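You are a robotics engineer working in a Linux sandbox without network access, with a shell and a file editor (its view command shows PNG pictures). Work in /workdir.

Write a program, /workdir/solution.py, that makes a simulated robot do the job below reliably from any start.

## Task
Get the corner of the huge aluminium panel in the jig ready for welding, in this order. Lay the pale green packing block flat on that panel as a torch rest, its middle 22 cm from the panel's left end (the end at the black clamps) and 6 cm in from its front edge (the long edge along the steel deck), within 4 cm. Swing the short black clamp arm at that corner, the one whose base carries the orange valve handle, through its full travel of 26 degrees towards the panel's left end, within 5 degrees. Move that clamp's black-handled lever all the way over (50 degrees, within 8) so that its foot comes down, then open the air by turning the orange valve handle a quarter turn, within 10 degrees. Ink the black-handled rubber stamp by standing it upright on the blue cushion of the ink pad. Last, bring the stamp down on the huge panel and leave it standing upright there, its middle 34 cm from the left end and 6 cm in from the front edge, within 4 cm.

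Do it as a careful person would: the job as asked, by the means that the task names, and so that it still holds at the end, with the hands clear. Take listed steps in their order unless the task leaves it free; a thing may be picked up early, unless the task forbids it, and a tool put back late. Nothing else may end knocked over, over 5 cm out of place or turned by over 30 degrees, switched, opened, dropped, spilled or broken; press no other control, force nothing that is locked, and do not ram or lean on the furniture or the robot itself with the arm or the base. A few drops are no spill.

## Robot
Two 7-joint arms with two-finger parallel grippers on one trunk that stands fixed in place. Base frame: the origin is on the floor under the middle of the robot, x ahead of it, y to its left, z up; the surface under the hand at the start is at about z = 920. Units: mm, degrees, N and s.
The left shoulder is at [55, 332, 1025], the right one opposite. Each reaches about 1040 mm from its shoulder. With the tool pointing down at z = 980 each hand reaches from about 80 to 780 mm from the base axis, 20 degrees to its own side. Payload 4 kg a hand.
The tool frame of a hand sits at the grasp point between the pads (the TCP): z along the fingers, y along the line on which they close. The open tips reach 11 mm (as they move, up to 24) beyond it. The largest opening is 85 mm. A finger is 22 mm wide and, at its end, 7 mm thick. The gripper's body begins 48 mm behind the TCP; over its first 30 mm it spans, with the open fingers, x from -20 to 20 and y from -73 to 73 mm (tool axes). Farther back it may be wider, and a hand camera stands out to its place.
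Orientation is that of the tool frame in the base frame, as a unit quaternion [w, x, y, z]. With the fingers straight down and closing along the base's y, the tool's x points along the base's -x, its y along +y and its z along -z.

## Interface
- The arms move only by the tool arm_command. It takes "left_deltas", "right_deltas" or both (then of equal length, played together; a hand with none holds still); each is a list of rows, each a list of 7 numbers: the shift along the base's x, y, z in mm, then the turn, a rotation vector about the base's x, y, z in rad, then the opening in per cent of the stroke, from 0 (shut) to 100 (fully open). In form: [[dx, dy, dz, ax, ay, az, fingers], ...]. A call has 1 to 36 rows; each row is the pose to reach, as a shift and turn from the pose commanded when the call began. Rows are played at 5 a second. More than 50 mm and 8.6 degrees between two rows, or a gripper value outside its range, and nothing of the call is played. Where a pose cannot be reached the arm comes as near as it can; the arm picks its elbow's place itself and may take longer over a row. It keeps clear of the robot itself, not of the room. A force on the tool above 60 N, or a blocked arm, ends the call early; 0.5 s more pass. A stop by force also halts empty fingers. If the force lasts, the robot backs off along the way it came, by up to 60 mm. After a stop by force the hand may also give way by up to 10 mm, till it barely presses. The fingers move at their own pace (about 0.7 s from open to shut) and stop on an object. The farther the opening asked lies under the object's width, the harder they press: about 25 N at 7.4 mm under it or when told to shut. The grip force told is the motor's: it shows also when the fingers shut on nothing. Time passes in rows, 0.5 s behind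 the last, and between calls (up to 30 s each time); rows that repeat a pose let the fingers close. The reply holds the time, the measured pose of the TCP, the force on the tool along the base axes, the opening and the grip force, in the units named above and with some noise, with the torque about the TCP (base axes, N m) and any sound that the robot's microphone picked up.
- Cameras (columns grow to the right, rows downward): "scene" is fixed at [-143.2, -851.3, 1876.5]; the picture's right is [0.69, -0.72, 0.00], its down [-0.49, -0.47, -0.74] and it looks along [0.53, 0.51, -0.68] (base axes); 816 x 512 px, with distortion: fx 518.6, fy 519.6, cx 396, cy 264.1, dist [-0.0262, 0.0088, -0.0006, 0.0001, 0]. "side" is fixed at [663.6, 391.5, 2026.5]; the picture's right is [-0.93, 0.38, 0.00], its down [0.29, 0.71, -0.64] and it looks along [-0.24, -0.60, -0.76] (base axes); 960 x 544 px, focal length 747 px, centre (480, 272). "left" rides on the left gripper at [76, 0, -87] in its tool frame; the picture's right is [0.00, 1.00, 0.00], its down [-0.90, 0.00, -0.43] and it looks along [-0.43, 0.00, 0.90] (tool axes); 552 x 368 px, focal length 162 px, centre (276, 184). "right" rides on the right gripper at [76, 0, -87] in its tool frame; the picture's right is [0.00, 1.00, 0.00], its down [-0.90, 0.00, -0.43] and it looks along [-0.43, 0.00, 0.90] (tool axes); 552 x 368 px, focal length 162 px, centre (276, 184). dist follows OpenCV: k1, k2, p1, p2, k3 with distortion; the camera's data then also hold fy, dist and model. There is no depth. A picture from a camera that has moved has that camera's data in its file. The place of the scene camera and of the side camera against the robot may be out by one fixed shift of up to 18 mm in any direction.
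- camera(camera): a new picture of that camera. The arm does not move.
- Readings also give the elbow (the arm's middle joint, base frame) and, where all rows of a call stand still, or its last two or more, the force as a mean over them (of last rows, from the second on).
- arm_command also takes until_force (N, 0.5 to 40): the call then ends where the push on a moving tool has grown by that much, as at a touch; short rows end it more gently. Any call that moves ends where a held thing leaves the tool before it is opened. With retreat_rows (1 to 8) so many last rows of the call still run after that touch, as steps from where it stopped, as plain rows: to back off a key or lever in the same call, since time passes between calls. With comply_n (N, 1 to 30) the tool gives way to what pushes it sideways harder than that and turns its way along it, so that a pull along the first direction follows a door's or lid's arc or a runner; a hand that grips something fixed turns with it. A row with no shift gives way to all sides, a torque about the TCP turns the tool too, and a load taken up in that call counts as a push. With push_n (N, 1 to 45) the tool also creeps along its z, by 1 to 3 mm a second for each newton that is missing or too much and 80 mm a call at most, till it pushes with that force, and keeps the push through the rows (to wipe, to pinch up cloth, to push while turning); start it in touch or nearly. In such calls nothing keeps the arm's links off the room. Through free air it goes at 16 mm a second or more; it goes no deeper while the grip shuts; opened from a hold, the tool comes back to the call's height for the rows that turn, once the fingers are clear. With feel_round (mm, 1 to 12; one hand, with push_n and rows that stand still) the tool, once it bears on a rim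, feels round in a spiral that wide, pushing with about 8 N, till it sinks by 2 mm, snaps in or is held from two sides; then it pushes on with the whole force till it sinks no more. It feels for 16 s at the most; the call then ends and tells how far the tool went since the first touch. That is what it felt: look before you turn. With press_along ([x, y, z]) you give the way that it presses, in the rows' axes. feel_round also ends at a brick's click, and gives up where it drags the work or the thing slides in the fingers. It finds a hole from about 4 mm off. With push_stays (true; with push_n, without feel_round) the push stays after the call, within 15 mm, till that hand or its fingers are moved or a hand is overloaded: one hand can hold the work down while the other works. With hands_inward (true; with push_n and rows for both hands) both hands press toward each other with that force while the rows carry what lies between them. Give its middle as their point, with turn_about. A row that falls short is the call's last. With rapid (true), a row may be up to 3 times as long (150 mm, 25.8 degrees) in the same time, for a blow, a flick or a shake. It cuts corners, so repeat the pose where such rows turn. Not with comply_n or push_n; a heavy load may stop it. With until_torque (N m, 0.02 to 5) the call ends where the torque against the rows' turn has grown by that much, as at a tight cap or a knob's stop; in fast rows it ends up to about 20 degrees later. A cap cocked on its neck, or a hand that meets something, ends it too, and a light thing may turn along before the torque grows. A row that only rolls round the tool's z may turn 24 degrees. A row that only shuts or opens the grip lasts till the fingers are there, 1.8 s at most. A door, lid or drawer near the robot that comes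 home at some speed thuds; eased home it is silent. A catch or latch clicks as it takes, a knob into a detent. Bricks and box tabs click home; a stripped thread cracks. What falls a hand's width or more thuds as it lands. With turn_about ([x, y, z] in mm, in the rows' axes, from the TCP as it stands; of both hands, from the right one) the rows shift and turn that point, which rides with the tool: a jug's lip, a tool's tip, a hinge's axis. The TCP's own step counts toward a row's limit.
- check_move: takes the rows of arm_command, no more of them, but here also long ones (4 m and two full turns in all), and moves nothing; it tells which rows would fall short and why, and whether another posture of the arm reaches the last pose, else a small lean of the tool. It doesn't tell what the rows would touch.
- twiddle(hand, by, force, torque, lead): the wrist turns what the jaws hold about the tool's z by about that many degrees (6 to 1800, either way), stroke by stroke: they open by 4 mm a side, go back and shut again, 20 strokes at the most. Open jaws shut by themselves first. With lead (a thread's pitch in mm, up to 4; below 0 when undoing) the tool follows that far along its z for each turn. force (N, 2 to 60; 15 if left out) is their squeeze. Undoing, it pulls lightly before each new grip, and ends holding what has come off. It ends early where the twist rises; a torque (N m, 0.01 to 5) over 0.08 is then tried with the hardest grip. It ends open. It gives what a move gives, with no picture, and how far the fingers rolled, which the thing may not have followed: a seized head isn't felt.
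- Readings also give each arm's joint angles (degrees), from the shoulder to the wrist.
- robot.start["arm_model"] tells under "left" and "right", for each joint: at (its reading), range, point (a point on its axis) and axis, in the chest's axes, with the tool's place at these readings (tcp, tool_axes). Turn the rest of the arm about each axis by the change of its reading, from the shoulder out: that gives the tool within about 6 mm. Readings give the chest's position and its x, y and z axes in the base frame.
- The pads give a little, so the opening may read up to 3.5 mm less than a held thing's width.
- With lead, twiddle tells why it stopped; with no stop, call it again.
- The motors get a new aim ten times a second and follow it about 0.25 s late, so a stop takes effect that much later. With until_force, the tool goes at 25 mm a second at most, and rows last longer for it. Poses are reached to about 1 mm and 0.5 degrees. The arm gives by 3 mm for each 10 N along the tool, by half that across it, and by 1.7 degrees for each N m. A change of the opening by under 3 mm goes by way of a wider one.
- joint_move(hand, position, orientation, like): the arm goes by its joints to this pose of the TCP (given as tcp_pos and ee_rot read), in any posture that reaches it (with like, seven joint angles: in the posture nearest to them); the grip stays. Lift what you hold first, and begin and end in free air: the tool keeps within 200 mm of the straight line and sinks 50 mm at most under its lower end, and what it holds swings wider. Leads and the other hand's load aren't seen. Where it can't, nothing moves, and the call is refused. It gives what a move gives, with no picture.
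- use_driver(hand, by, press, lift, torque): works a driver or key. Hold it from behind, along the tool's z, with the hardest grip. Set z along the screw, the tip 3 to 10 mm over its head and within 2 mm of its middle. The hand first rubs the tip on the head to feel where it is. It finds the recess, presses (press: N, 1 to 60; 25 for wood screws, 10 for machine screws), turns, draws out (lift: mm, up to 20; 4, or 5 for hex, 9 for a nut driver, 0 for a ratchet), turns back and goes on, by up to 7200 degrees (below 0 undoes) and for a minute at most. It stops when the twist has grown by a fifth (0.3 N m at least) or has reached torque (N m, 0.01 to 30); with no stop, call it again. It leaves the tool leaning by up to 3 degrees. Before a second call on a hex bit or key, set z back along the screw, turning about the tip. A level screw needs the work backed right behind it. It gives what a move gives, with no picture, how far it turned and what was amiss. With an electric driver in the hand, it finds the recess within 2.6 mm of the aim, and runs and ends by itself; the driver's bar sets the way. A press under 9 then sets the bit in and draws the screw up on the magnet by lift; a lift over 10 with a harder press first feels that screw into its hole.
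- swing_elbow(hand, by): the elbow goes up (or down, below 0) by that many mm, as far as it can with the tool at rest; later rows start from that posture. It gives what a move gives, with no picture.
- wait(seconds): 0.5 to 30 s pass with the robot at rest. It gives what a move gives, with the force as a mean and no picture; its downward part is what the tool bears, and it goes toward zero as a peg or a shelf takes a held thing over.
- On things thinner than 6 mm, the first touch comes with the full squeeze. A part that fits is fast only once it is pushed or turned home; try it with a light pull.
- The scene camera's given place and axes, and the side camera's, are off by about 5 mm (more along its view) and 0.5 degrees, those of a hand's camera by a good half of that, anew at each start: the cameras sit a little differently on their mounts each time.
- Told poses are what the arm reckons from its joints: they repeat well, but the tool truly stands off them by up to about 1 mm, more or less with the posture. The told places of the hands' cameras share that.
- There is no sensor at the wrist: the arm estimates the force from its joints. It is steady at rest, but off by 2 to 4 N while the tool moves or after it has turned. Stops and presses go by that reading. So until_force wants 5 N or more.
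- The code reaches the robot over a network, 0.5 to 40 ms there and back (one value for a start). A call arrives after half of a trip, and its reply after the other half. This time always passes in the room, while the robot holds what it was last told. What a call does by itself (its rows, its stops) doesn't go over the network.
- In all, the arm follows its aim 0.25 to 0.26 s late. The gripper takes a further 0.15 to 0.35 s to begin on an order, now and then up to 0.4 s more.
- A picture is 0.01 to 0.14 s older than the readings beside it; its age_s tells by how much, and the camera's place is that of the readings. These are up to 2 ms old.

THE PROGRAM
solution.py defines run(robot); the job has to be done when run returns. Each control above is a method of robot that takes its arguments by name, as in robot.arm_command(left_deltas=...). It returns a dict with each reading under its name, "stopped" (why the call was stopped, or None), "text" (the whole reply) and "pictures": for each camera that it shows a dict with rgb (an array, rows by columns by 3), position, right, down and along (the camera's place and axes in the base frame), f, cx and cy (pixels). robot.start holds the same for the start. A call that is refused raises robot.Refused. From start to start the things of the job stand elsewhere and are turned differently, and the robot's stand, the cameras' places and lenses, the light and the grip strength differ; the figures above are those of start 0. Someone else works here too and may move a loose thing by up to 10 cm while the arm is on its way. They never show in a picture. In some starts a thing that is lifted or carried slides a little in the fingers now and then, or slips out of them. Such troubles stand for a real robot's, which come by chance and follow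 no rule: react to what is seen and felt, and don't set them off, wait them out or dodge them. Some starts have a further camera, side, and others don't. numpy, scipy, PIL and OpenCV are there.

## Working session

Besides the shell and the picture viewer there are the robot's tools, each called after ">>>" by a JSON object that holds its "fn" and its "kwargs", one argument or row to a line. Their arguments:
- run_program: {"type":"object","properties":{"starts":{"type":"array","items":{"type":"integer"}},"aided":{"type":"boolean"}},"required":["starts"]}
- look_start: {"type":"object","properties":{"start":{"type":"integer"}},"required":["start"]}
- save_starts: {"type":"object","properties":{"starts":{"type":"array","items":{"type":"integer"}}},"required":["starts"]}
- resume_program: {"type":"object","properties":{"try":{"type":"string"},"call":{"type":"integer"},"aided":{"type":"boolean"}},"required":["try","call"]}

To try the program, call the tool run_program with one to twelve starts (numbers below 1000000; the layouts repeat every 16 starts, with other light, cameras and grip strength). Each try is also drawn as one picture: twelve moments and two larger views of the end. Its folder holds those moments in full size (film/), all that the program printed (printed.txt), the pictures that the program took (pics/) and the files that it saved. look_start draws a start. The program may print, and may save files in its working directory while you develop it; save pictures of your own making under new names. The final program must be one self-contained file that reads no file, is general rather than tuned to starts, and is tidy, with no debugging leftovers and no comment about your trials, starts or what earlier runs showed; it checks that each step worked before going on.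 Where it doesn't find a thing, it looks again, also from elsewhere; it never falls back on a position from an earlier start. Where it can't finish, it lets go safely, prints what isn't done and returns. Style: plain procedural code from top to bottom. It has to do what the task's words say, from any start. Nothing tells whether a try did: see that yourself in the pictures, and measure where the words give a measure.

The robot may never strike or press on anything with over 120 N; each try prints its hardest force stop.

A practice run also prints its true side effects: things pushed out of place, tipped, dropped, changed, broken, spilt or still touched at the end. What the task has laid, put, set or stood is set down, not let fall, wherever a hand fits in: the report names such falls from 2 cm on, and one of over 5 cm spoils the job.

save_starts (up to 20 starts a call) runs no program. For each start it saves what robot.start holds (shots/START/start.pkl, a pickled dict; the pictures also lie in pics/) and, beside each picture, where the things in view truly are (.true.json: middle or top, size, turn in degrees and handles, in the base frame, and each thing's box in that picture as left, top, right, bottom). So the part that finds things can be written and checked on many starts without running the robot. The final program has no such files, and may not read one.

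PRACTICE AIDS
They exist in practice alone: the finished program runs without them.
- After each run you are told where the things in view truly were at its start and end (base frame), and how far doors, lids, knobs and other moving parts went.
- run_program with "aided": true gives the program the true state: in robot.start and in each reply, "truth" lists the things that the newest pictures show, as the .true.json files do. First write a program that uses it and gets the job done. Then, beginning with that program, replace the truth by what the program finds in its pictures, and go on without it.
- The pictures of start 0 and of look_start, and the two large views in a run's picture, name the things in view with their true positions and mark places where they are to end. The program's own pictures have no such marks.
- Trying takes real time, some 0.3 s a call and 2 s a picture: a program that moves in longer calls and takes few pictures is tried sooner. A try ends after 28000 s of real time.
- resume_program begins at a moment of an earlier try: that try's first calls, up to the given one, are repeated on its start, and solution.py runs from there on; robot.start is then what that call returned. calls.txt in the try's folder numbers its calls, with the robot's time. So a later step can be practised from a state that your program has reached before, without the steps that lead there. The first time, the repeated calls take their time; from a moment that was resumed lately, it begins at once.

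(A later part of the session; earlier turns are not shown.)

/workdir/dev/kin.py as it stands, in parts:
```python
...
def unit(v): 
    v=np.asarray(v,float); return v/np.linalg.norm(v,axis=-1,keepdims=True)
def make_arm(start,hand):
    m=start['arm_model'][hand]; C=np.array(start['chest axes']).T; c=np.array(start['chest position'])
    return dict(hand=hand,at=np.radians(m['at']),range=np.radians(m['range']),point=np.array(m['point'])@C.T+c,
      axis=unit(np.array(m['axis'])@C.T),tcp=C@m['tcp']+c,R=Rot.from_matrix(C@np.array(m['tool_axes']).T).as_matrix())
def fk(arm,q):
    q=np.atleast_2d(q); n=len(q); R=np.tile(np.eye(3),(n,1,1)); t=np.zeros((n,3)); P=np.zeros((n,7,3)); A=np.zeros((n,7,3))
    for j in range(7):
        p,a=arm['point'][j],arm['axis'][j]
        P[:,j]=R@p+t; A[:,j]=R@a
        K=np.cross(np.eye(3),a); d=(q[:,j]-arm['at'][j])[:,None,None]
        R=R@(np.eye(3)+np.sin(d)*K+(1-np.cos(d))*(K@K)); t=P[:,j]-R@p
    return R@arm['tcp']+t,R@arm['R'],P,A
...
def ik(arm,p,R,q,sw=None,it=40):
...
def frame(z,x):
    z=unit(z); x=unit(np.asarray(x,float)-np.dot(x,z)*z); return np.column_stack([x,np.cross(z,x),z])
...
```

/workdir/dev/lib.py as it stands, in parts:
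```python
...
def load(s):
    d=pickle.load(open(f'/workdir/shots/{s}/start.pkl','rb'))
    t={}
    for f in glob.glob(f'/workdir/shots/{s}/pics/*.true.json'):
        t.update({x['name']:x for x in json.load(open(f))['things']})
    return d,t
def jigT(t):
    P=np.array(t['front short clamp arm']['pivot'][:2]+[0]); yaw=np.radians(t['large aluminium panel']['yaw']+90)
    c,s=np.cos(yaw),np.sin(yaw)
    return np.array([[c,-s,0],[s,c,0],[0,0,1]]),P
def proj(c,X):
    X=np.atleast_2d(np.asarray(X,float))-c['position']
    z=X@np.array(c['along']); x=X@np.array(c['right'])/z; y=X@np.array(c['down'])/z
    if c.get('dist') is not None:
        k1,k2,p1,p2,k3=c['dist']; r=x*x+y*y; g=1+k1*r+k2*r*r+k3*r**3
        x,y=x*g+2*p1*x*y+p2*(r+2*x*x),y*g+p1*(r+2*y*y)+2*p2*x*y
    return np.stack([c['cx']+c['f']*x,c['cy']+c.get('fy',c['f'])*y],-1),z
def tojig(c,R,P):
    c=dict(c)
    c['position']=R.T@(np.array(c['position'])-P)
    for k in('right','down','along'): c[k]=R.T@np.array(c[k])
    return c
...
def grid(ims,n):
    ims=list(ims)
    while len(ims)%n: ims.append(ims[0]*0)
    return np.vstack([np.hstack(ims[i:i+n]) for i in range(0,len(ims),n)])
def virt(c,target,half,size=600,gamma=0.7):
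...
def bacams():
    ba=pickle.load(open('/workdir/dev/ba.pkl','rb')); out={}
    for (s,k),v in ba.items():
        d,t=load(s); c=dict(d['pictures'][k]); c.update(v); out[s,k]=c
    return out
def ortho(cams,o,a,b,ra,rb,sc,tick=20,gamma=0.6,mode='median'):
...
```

View /workdir/dev/c.png

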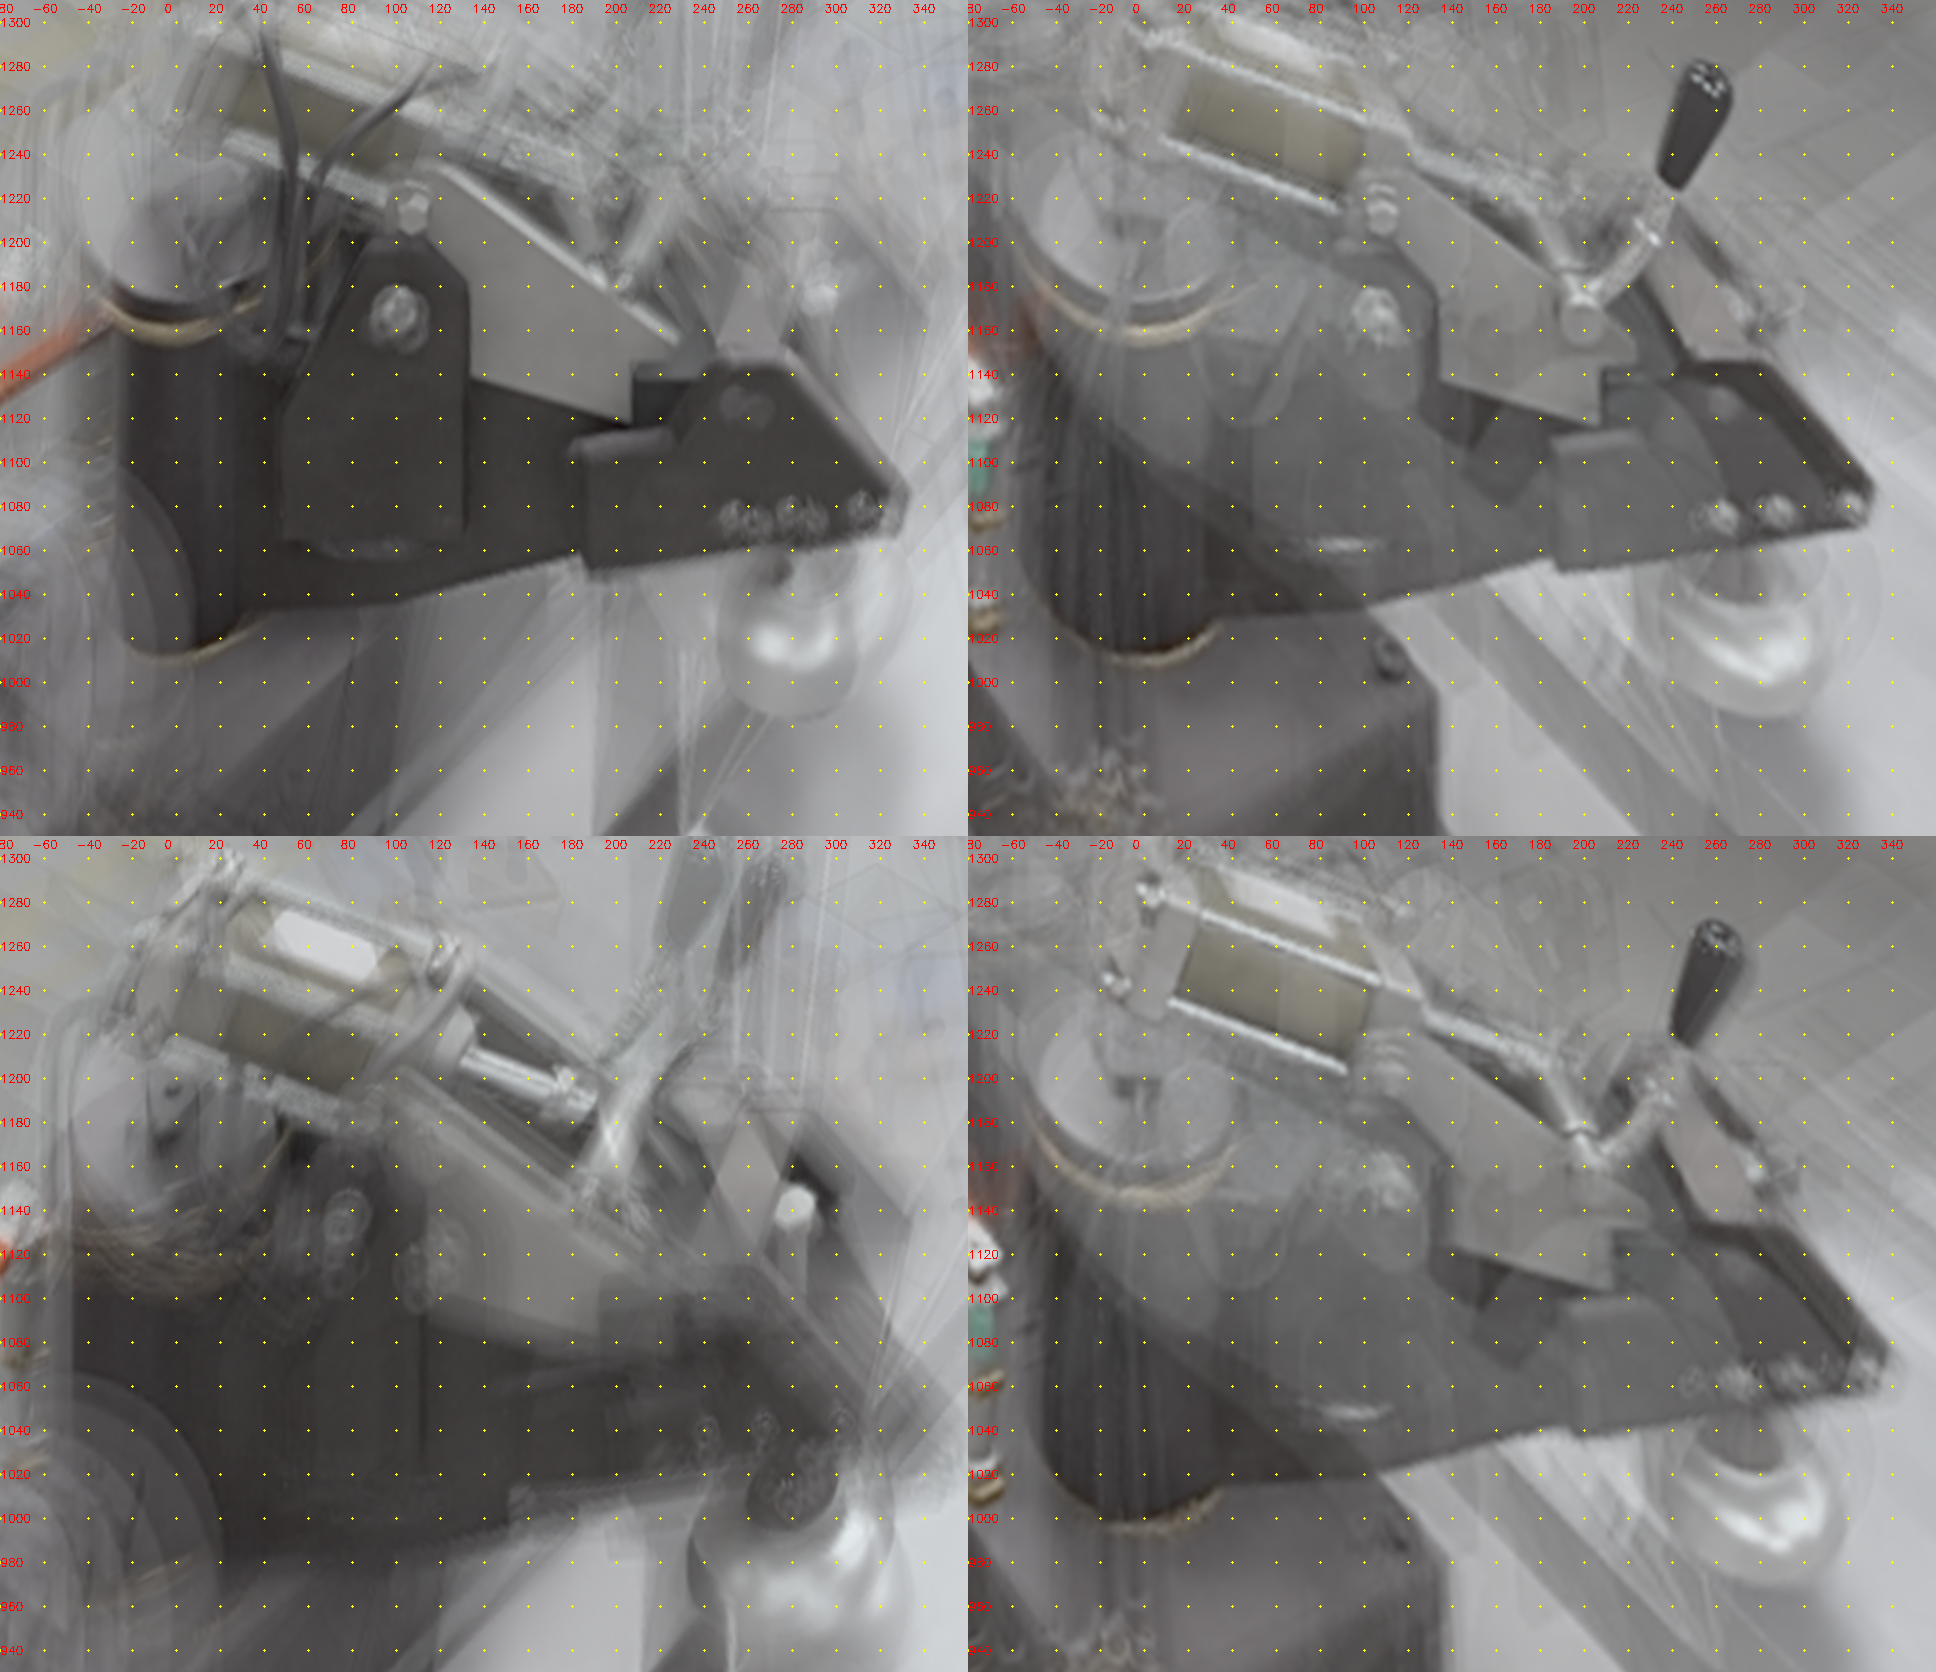

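```bash
cd /workdir && cat > dev/o2.py <<'E'
import sys; sys.path.insert(0,'/workdir/dev')
from lib import *
C=bacams(); X,Y,Z=np.eye(3)
A=list(C.values())
front=[c for c in A if c['position'][0]>150]; back=[c for c in A if c['position'][0]<0]
ims=[ortho(back,Z*920,X,Y,(-300,460),(-480,320),1.25,40),ortho(front,Z*920,X,Y,(-300,460),(-480,320),1.25,40),
ortho(front,Z*943,X,Y,(-300,460),(-480,320),1.25,40),ortho(A,Z*1010,X,Y,(-300,460),(-480,320),1.25,40)]
cv2.imwrite('dev/c.png',grid(ims,2))
E
python3 dev/o2.py
```

```text
(no output)
```

View /workdir/dev/c.png

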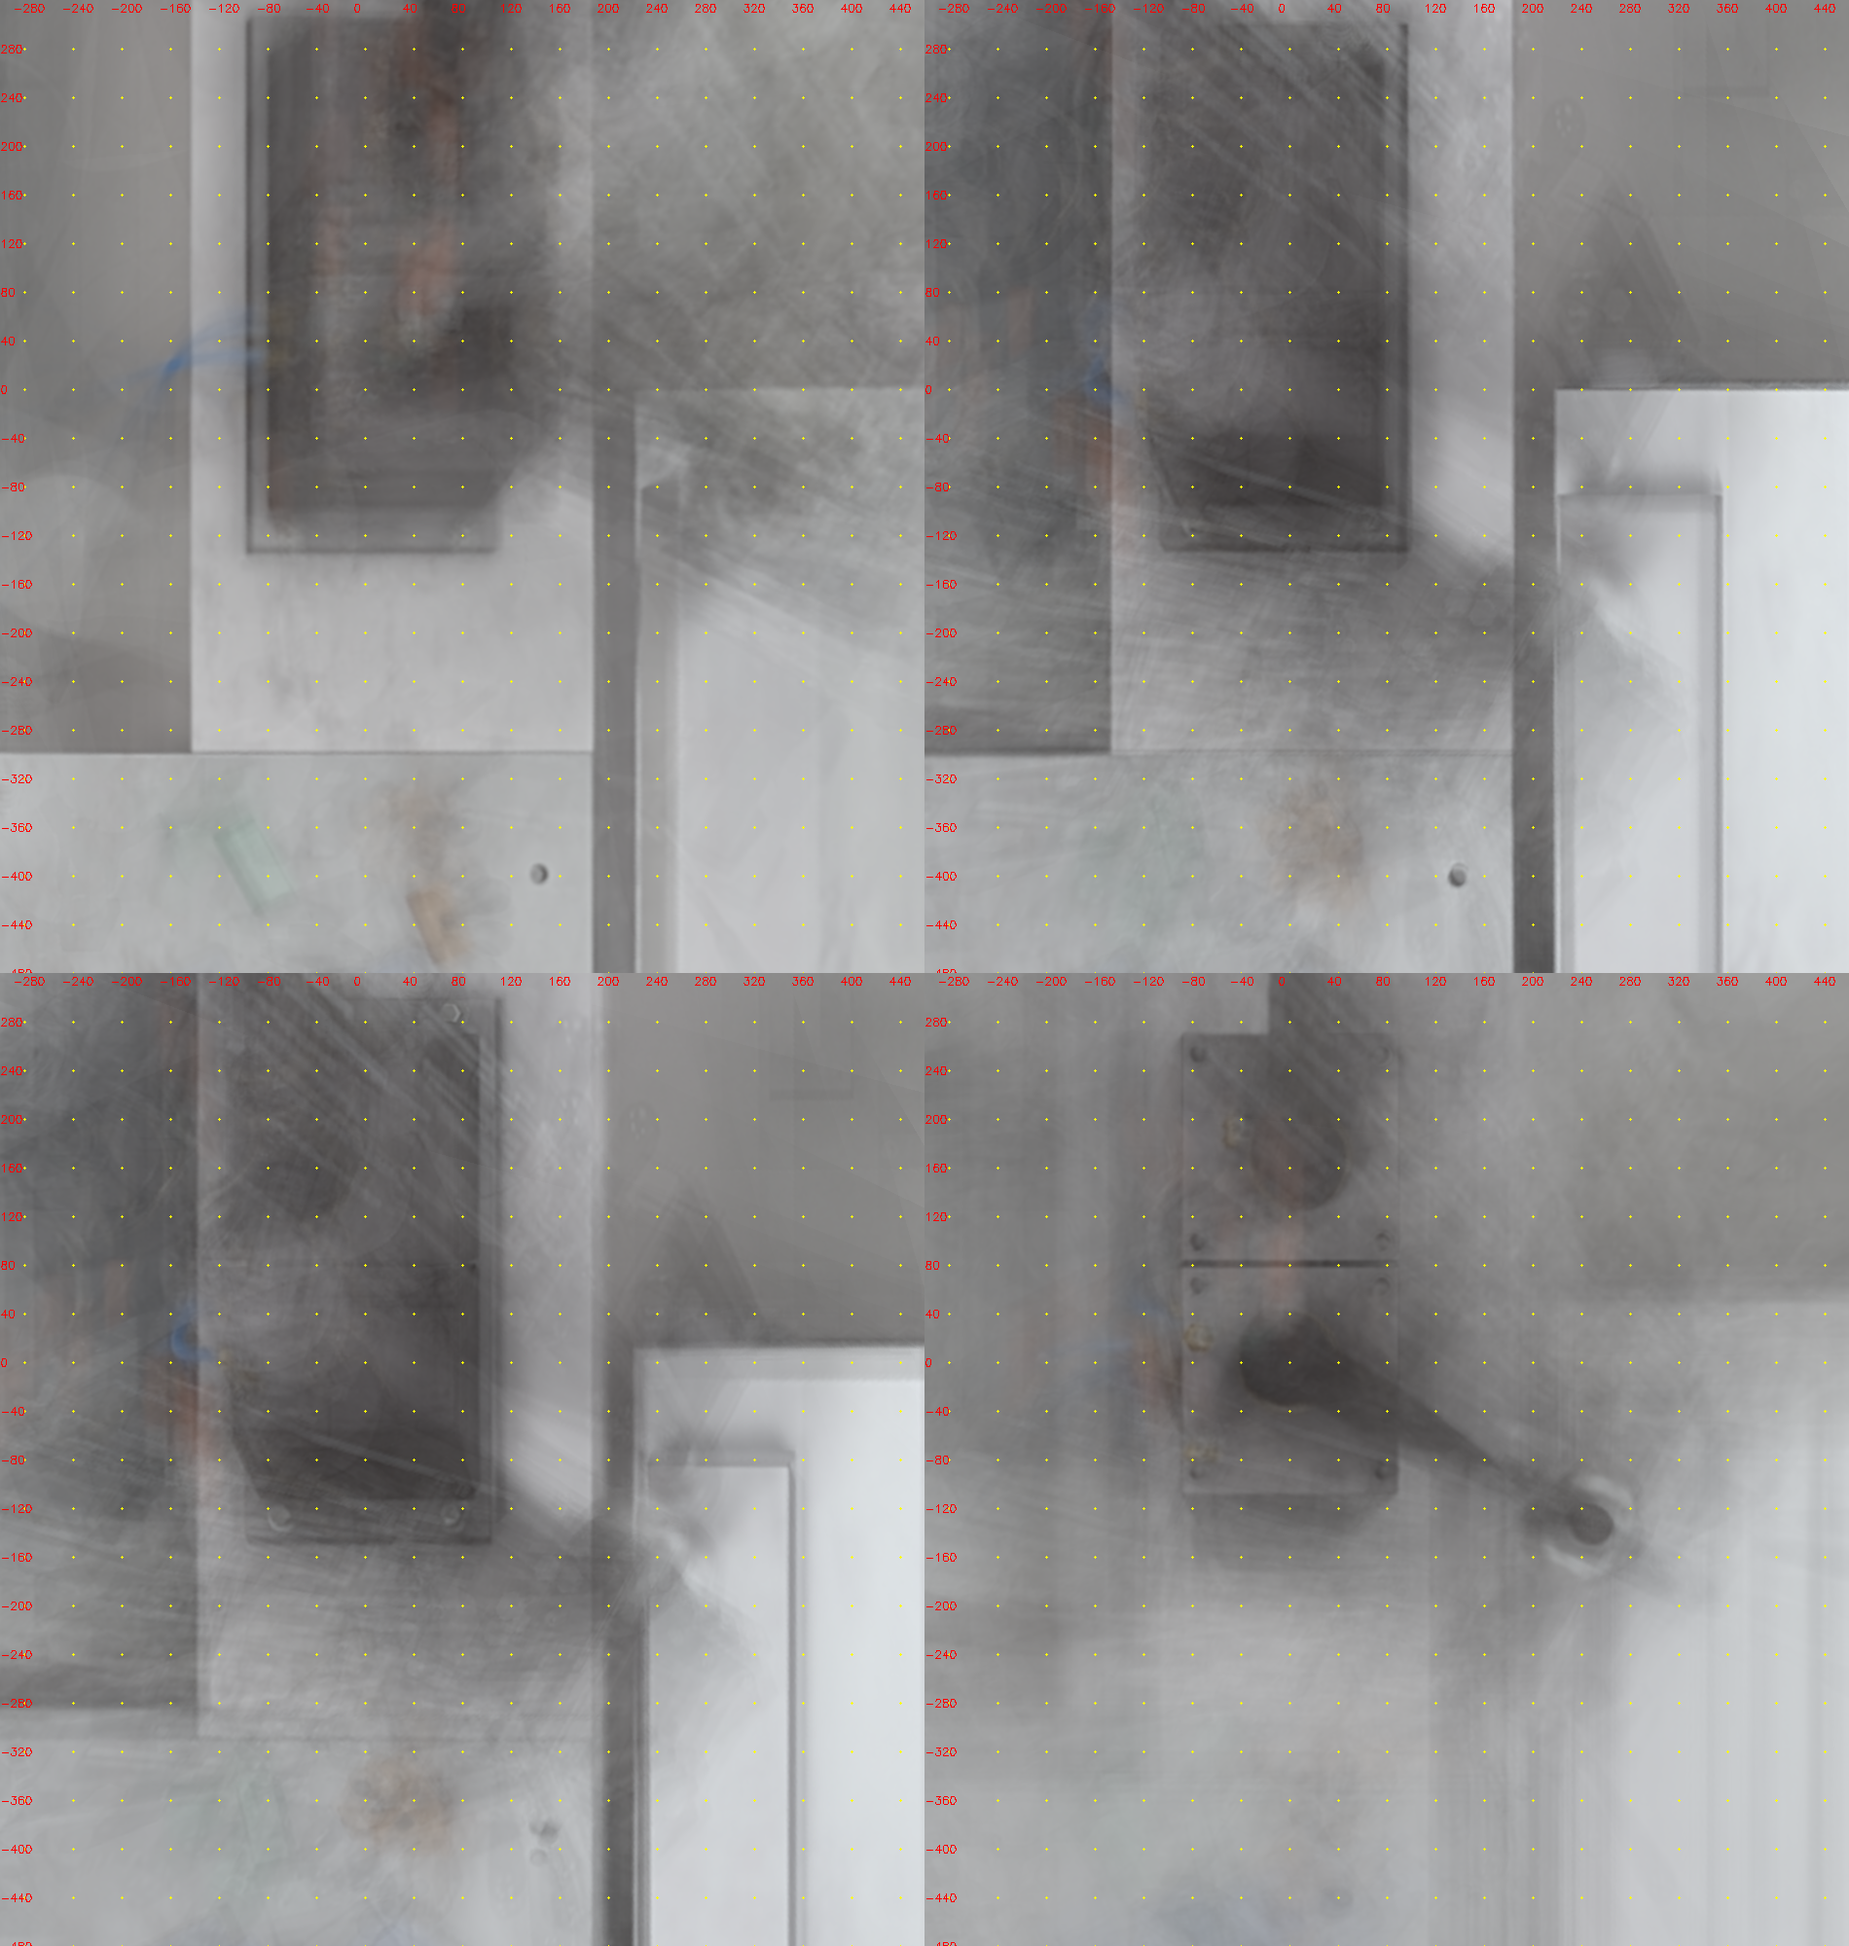

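```bash
cd /workdir && cat > dev/o3.py <<'E'
import sys; sys.path.insert(0,'/workdir/dev')
from lib import *
C=bacams(); X,Y,Z=np.eye(3)
A=list(C.values())
front=[c for c in A if c['position'][0]>450]; back=[c for c in A if c['position'][0]<-400]
a=ortho(A,Z*1115,X,Y,(-160,80),(-100,140),4,10)
b=ortho(back,X*-74,Y,Z,(-100,140),(960,1200),4,10)
c=ortho(A,Z*942,X,Y,(-600,360),(-1260,-300),1,40)
d=ortho(back,X*-20,Y,Z,(60,1020),(900,1380),1,40)
e=ortho(back+front,X*45,Y,Z,(60,1020),(900,1380),1,40)
cv2.imwrite('dev/c.png',grid([a,b,c,np.vstack([d,e])],2))
ims=[]
for s,k in [(31,'side'),(3,'right'),(8,'right'),(4,'right'),(1,'side')]:
    d,t=load(s); c=d['pictures'][k]
    for n,h in(('packing block',60),('rubber stamp',60),('ink pad',110)):
        ims.append(virt(c,t[n].get('centre',t[n].get('top')),h,380)['rgb'][...,::-1])
cv2.imwrite('dev/c2.png',grid([ims[i*3+j] for j in range(3) for i in range(5)],5))
E
python3 dev/o3.py
```

```text
(no output)
```

View /workdir/dev/c.png

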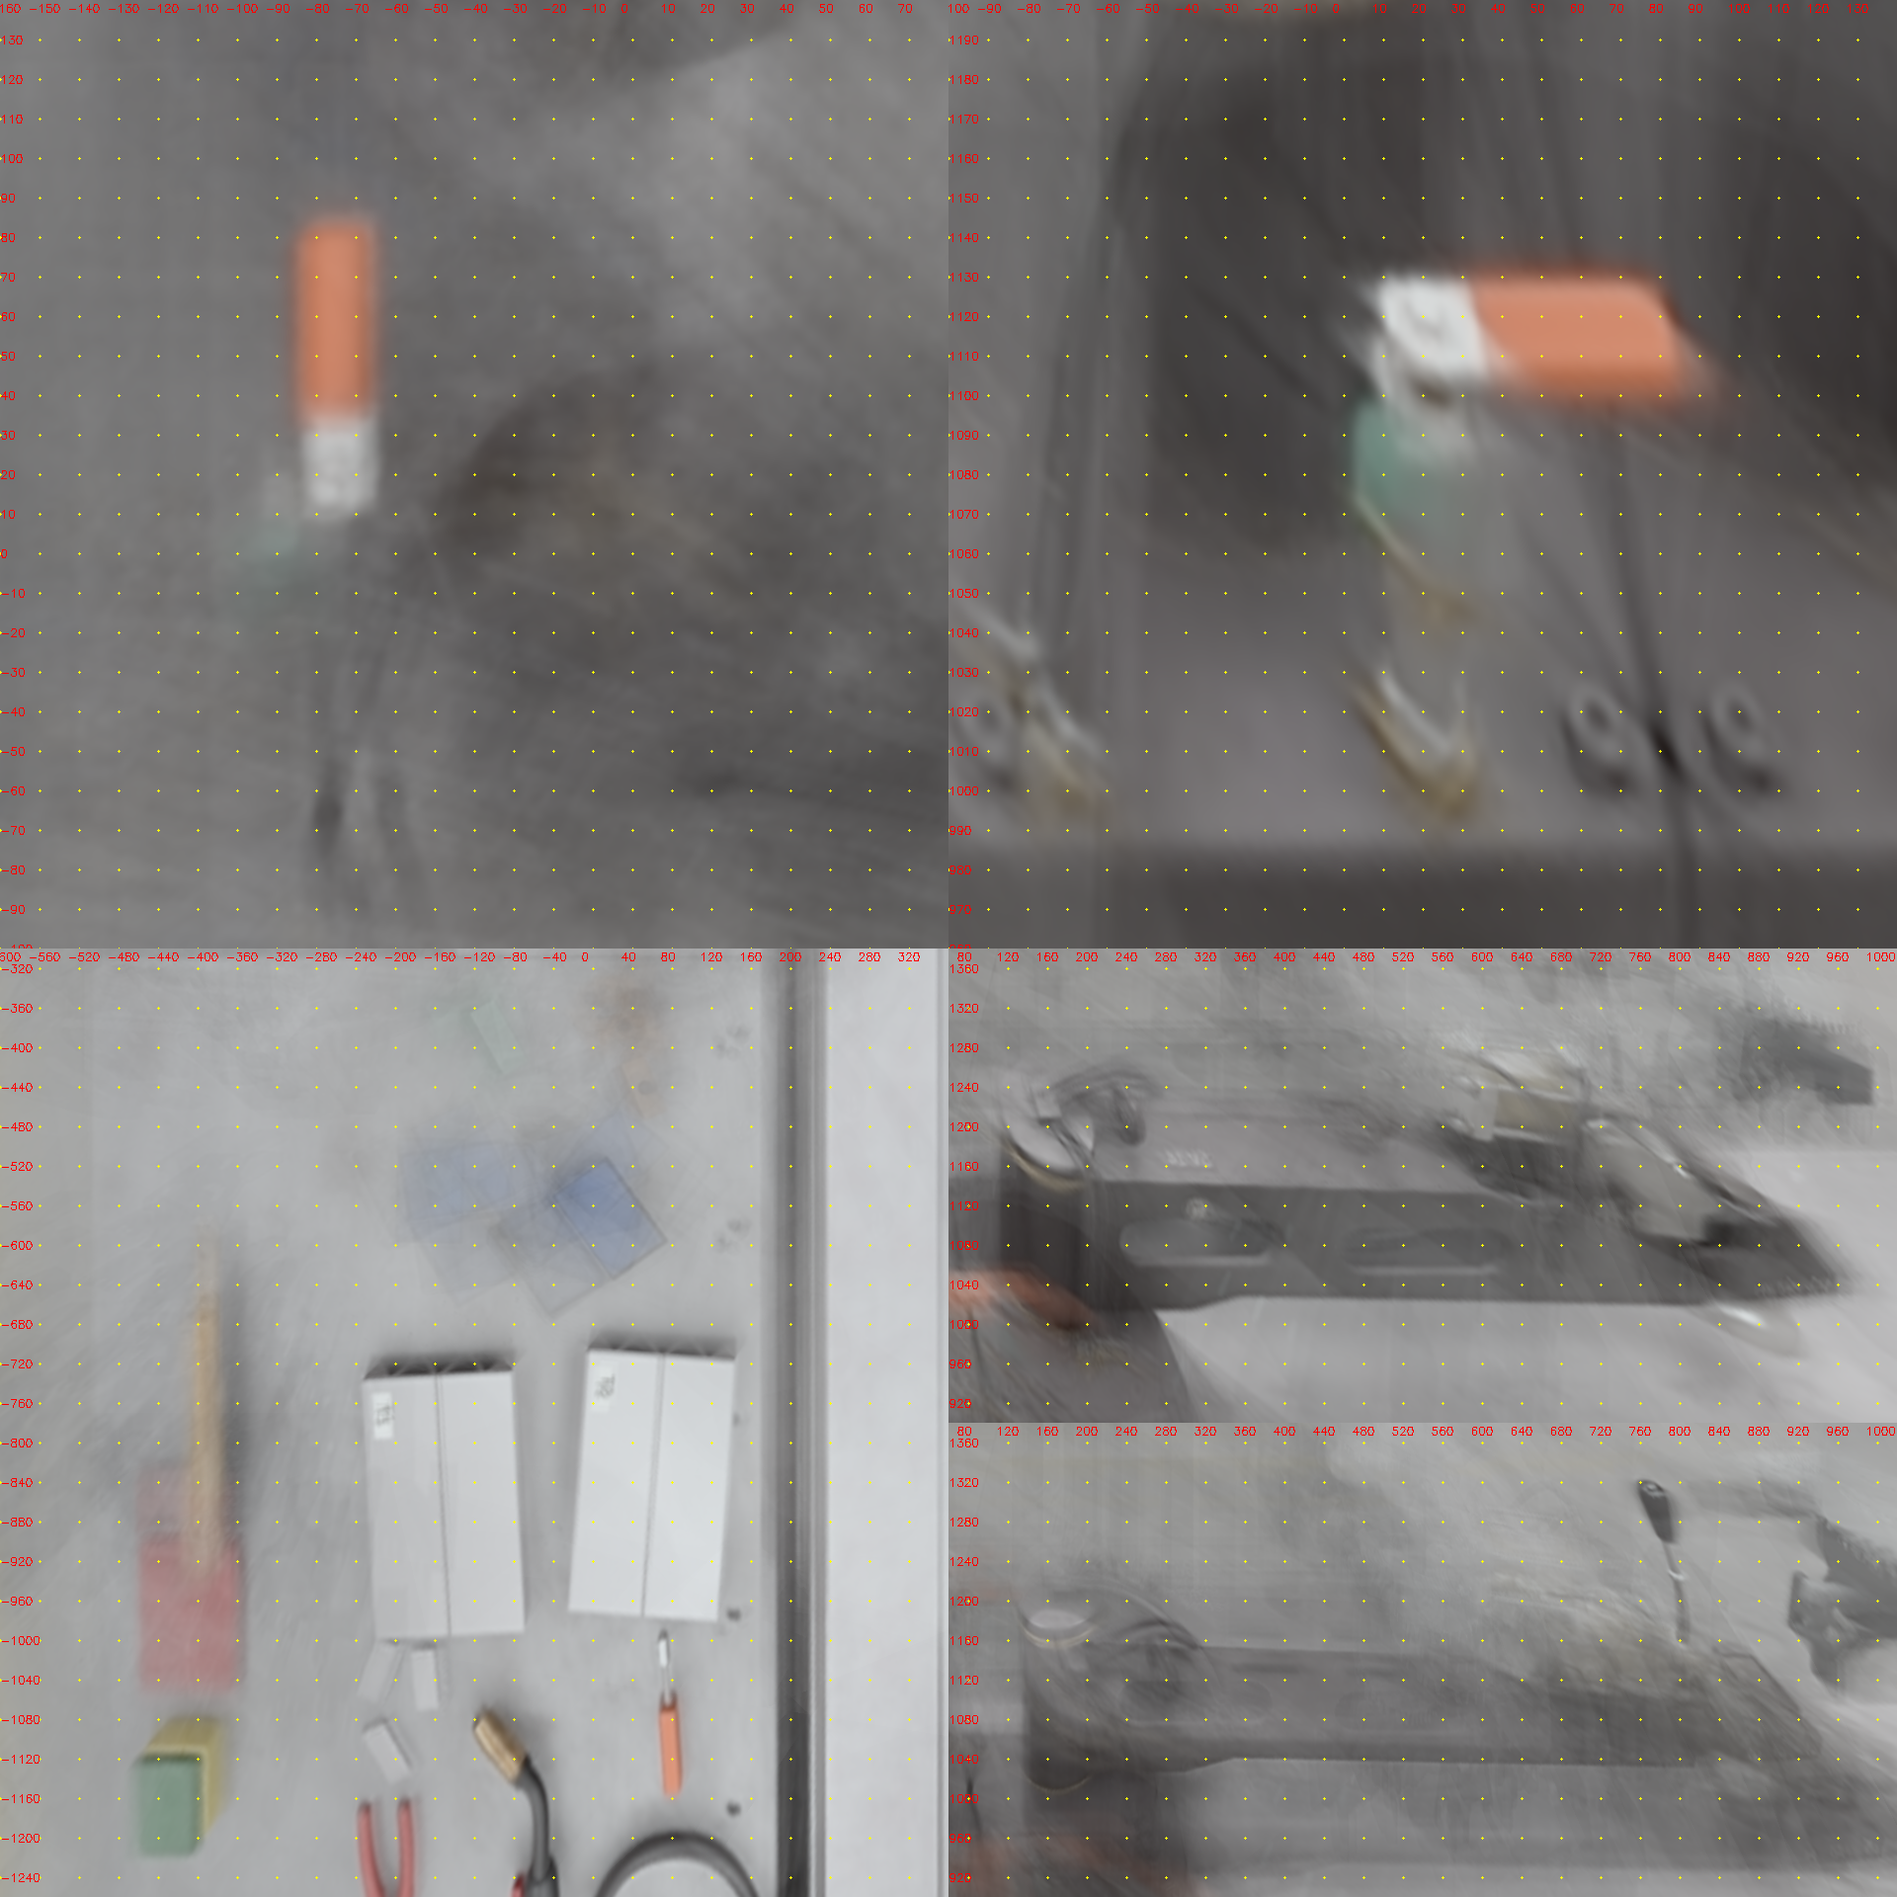

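View /workdir/dev/c2.png

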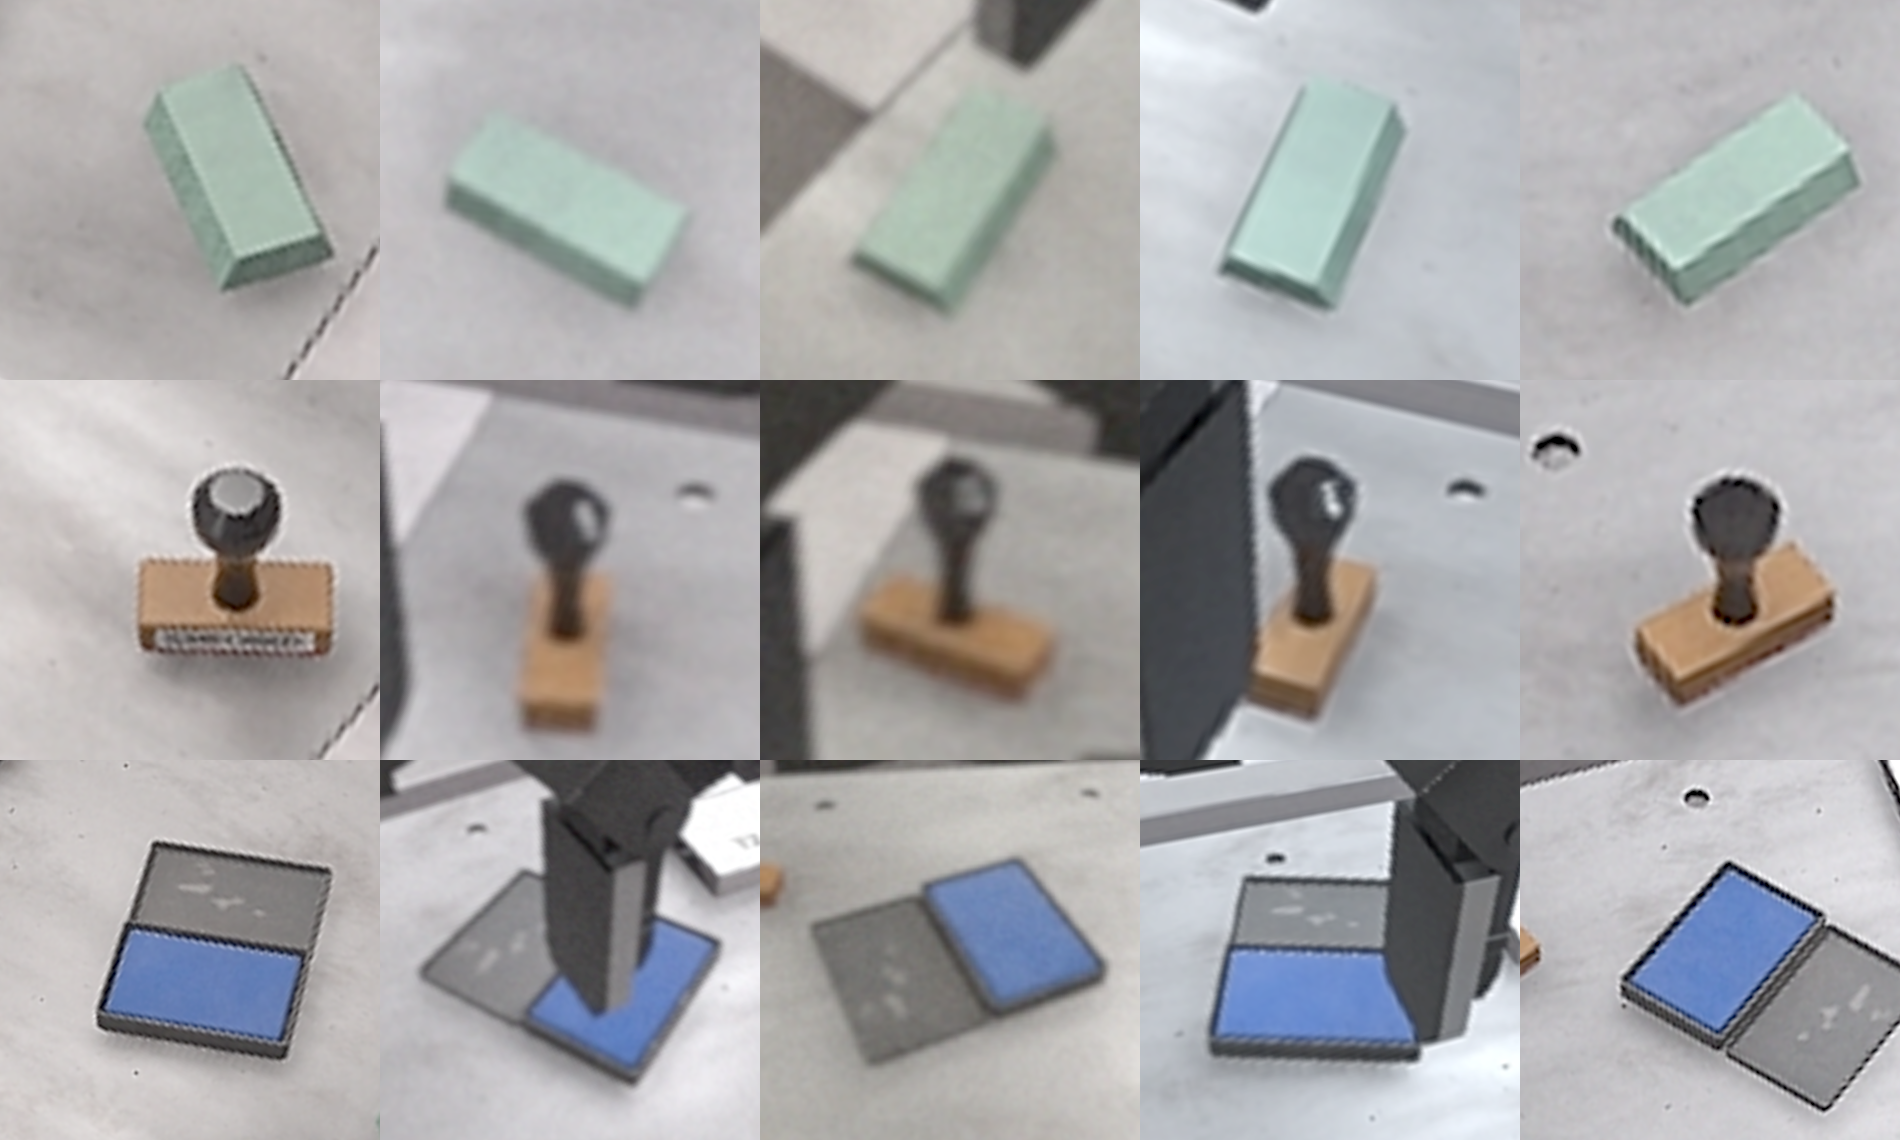

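```bash
cd /workdir && cat > dev/o4.py <<'E'
import sys; sys.path.insert(0,'/workdir/dev')
from lib import *
from kin import *
C=bacams(); X,Y,Z=np.eye(3)
tool=[];fore=[];upper=[];base=[]
for (s,k),c in C.items():
    d,t=load(s); R,P=jigT(t); cb=tojig(c,R.T,-R.T@P); base.append(cb)
    for h in('left','right'):
        arm=make_arm(d,h); p,Rt,Pp,A=fk(arm,arm['at']); Pp=Pp[0];A=A[0]
        def add(L,R,p,mid):
            uv,z=proj(cb,mid); H,W=cb['rgb'].shape[:2]
            if 40<uv[0,0]<W-40 and 40<uv[0,1]<H-40: L.append(tojig(cb,R,p))
        add(tool,Rt[0],p[0],p[0]+[0,0,100])
        z=unit(Pp[5]-Pp[3]); z=A[4]*np.sign(A[4]@z); y=A[3]; add(fore,np.column_stack([np.cross(y,z),y,z]),Pp[3],Pp[3])
        z=unit(Pp[3]-Pp[1]); z=A[2]*np.sign(A[2]@z); add(upper,np.column_stack([np.cross(y,z),y,z]),Pp[3],Pp[3])
def sel(L,n,th): 
    r=[c for c in L if c['position']@n/np.linalg.norm(c['position'])>th]; print(len(r)); return r
a=ortho(sel(tool,-X,.55),X*-15,Y,-Z,(-120,120),(-40,400),2,20)
b=ortho(sel(tool,X,.55),X*70,Y,-Z,(-120,120),(-40,400),2,20)
c=ortho(sel(tool,Y,.7)+sel(tool,-Y,.7),X*0,X,-Z,(-120,120),(-40,400),2,20)
d=ortho(sel(fore,-X,.8),X*0,Y,Z,(-120,120),(-70,370),2,20)
e=ortho(sel(fore,Y,.6)+sel(fore,-Y,.6),X*0,X,Z,(-120,120),(-70,370),2,20)
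f=ortho(sel(upper,X,.6)+sel(upper,-X,.6),X*0,Y,Z,(-120,120),(-370,70),2,20)
g=ortho(sel(base,Y,.15)+sel(base,-Y,.3),X*0,X,Z,(-350,250),(800,1900),.8,50)
h=ortho(base,Z*740,X,Y,(-350,250),(-550,550),.8,50)
cv2.imwrite('dev/c.png',grid([a,b,c,d,e,f,g,h],4))
d,t=load(2); arm=make_arm(d,'right'); q=arm['at']; D=frame([0,0,-1],[-1,0,0]); p0=arm['tcp']
for p in ([169,-662,1250],[309,-650,1130],[589,-600,1130]):
    for a in np.linspace(0,1,20): q,e=ik(arm,p0+a*(p-p0),D,q,it=5)
    p0=np.array(p); print(np.degrees(q).round(1))
E
python3 dev/o4.py
```

```text
34
8
16
13
14
16
11
17
14
26
18
[[ -59.6    7.7   15.9   60.4   -2.3  112.1 -105.5]]
[[ -46.    12.4    8.3   77.    -1.8   90.8 -125.9]]
[[ -26.3   46.5    4.7   19.9   -3.7  113.6 -151.9]]
```

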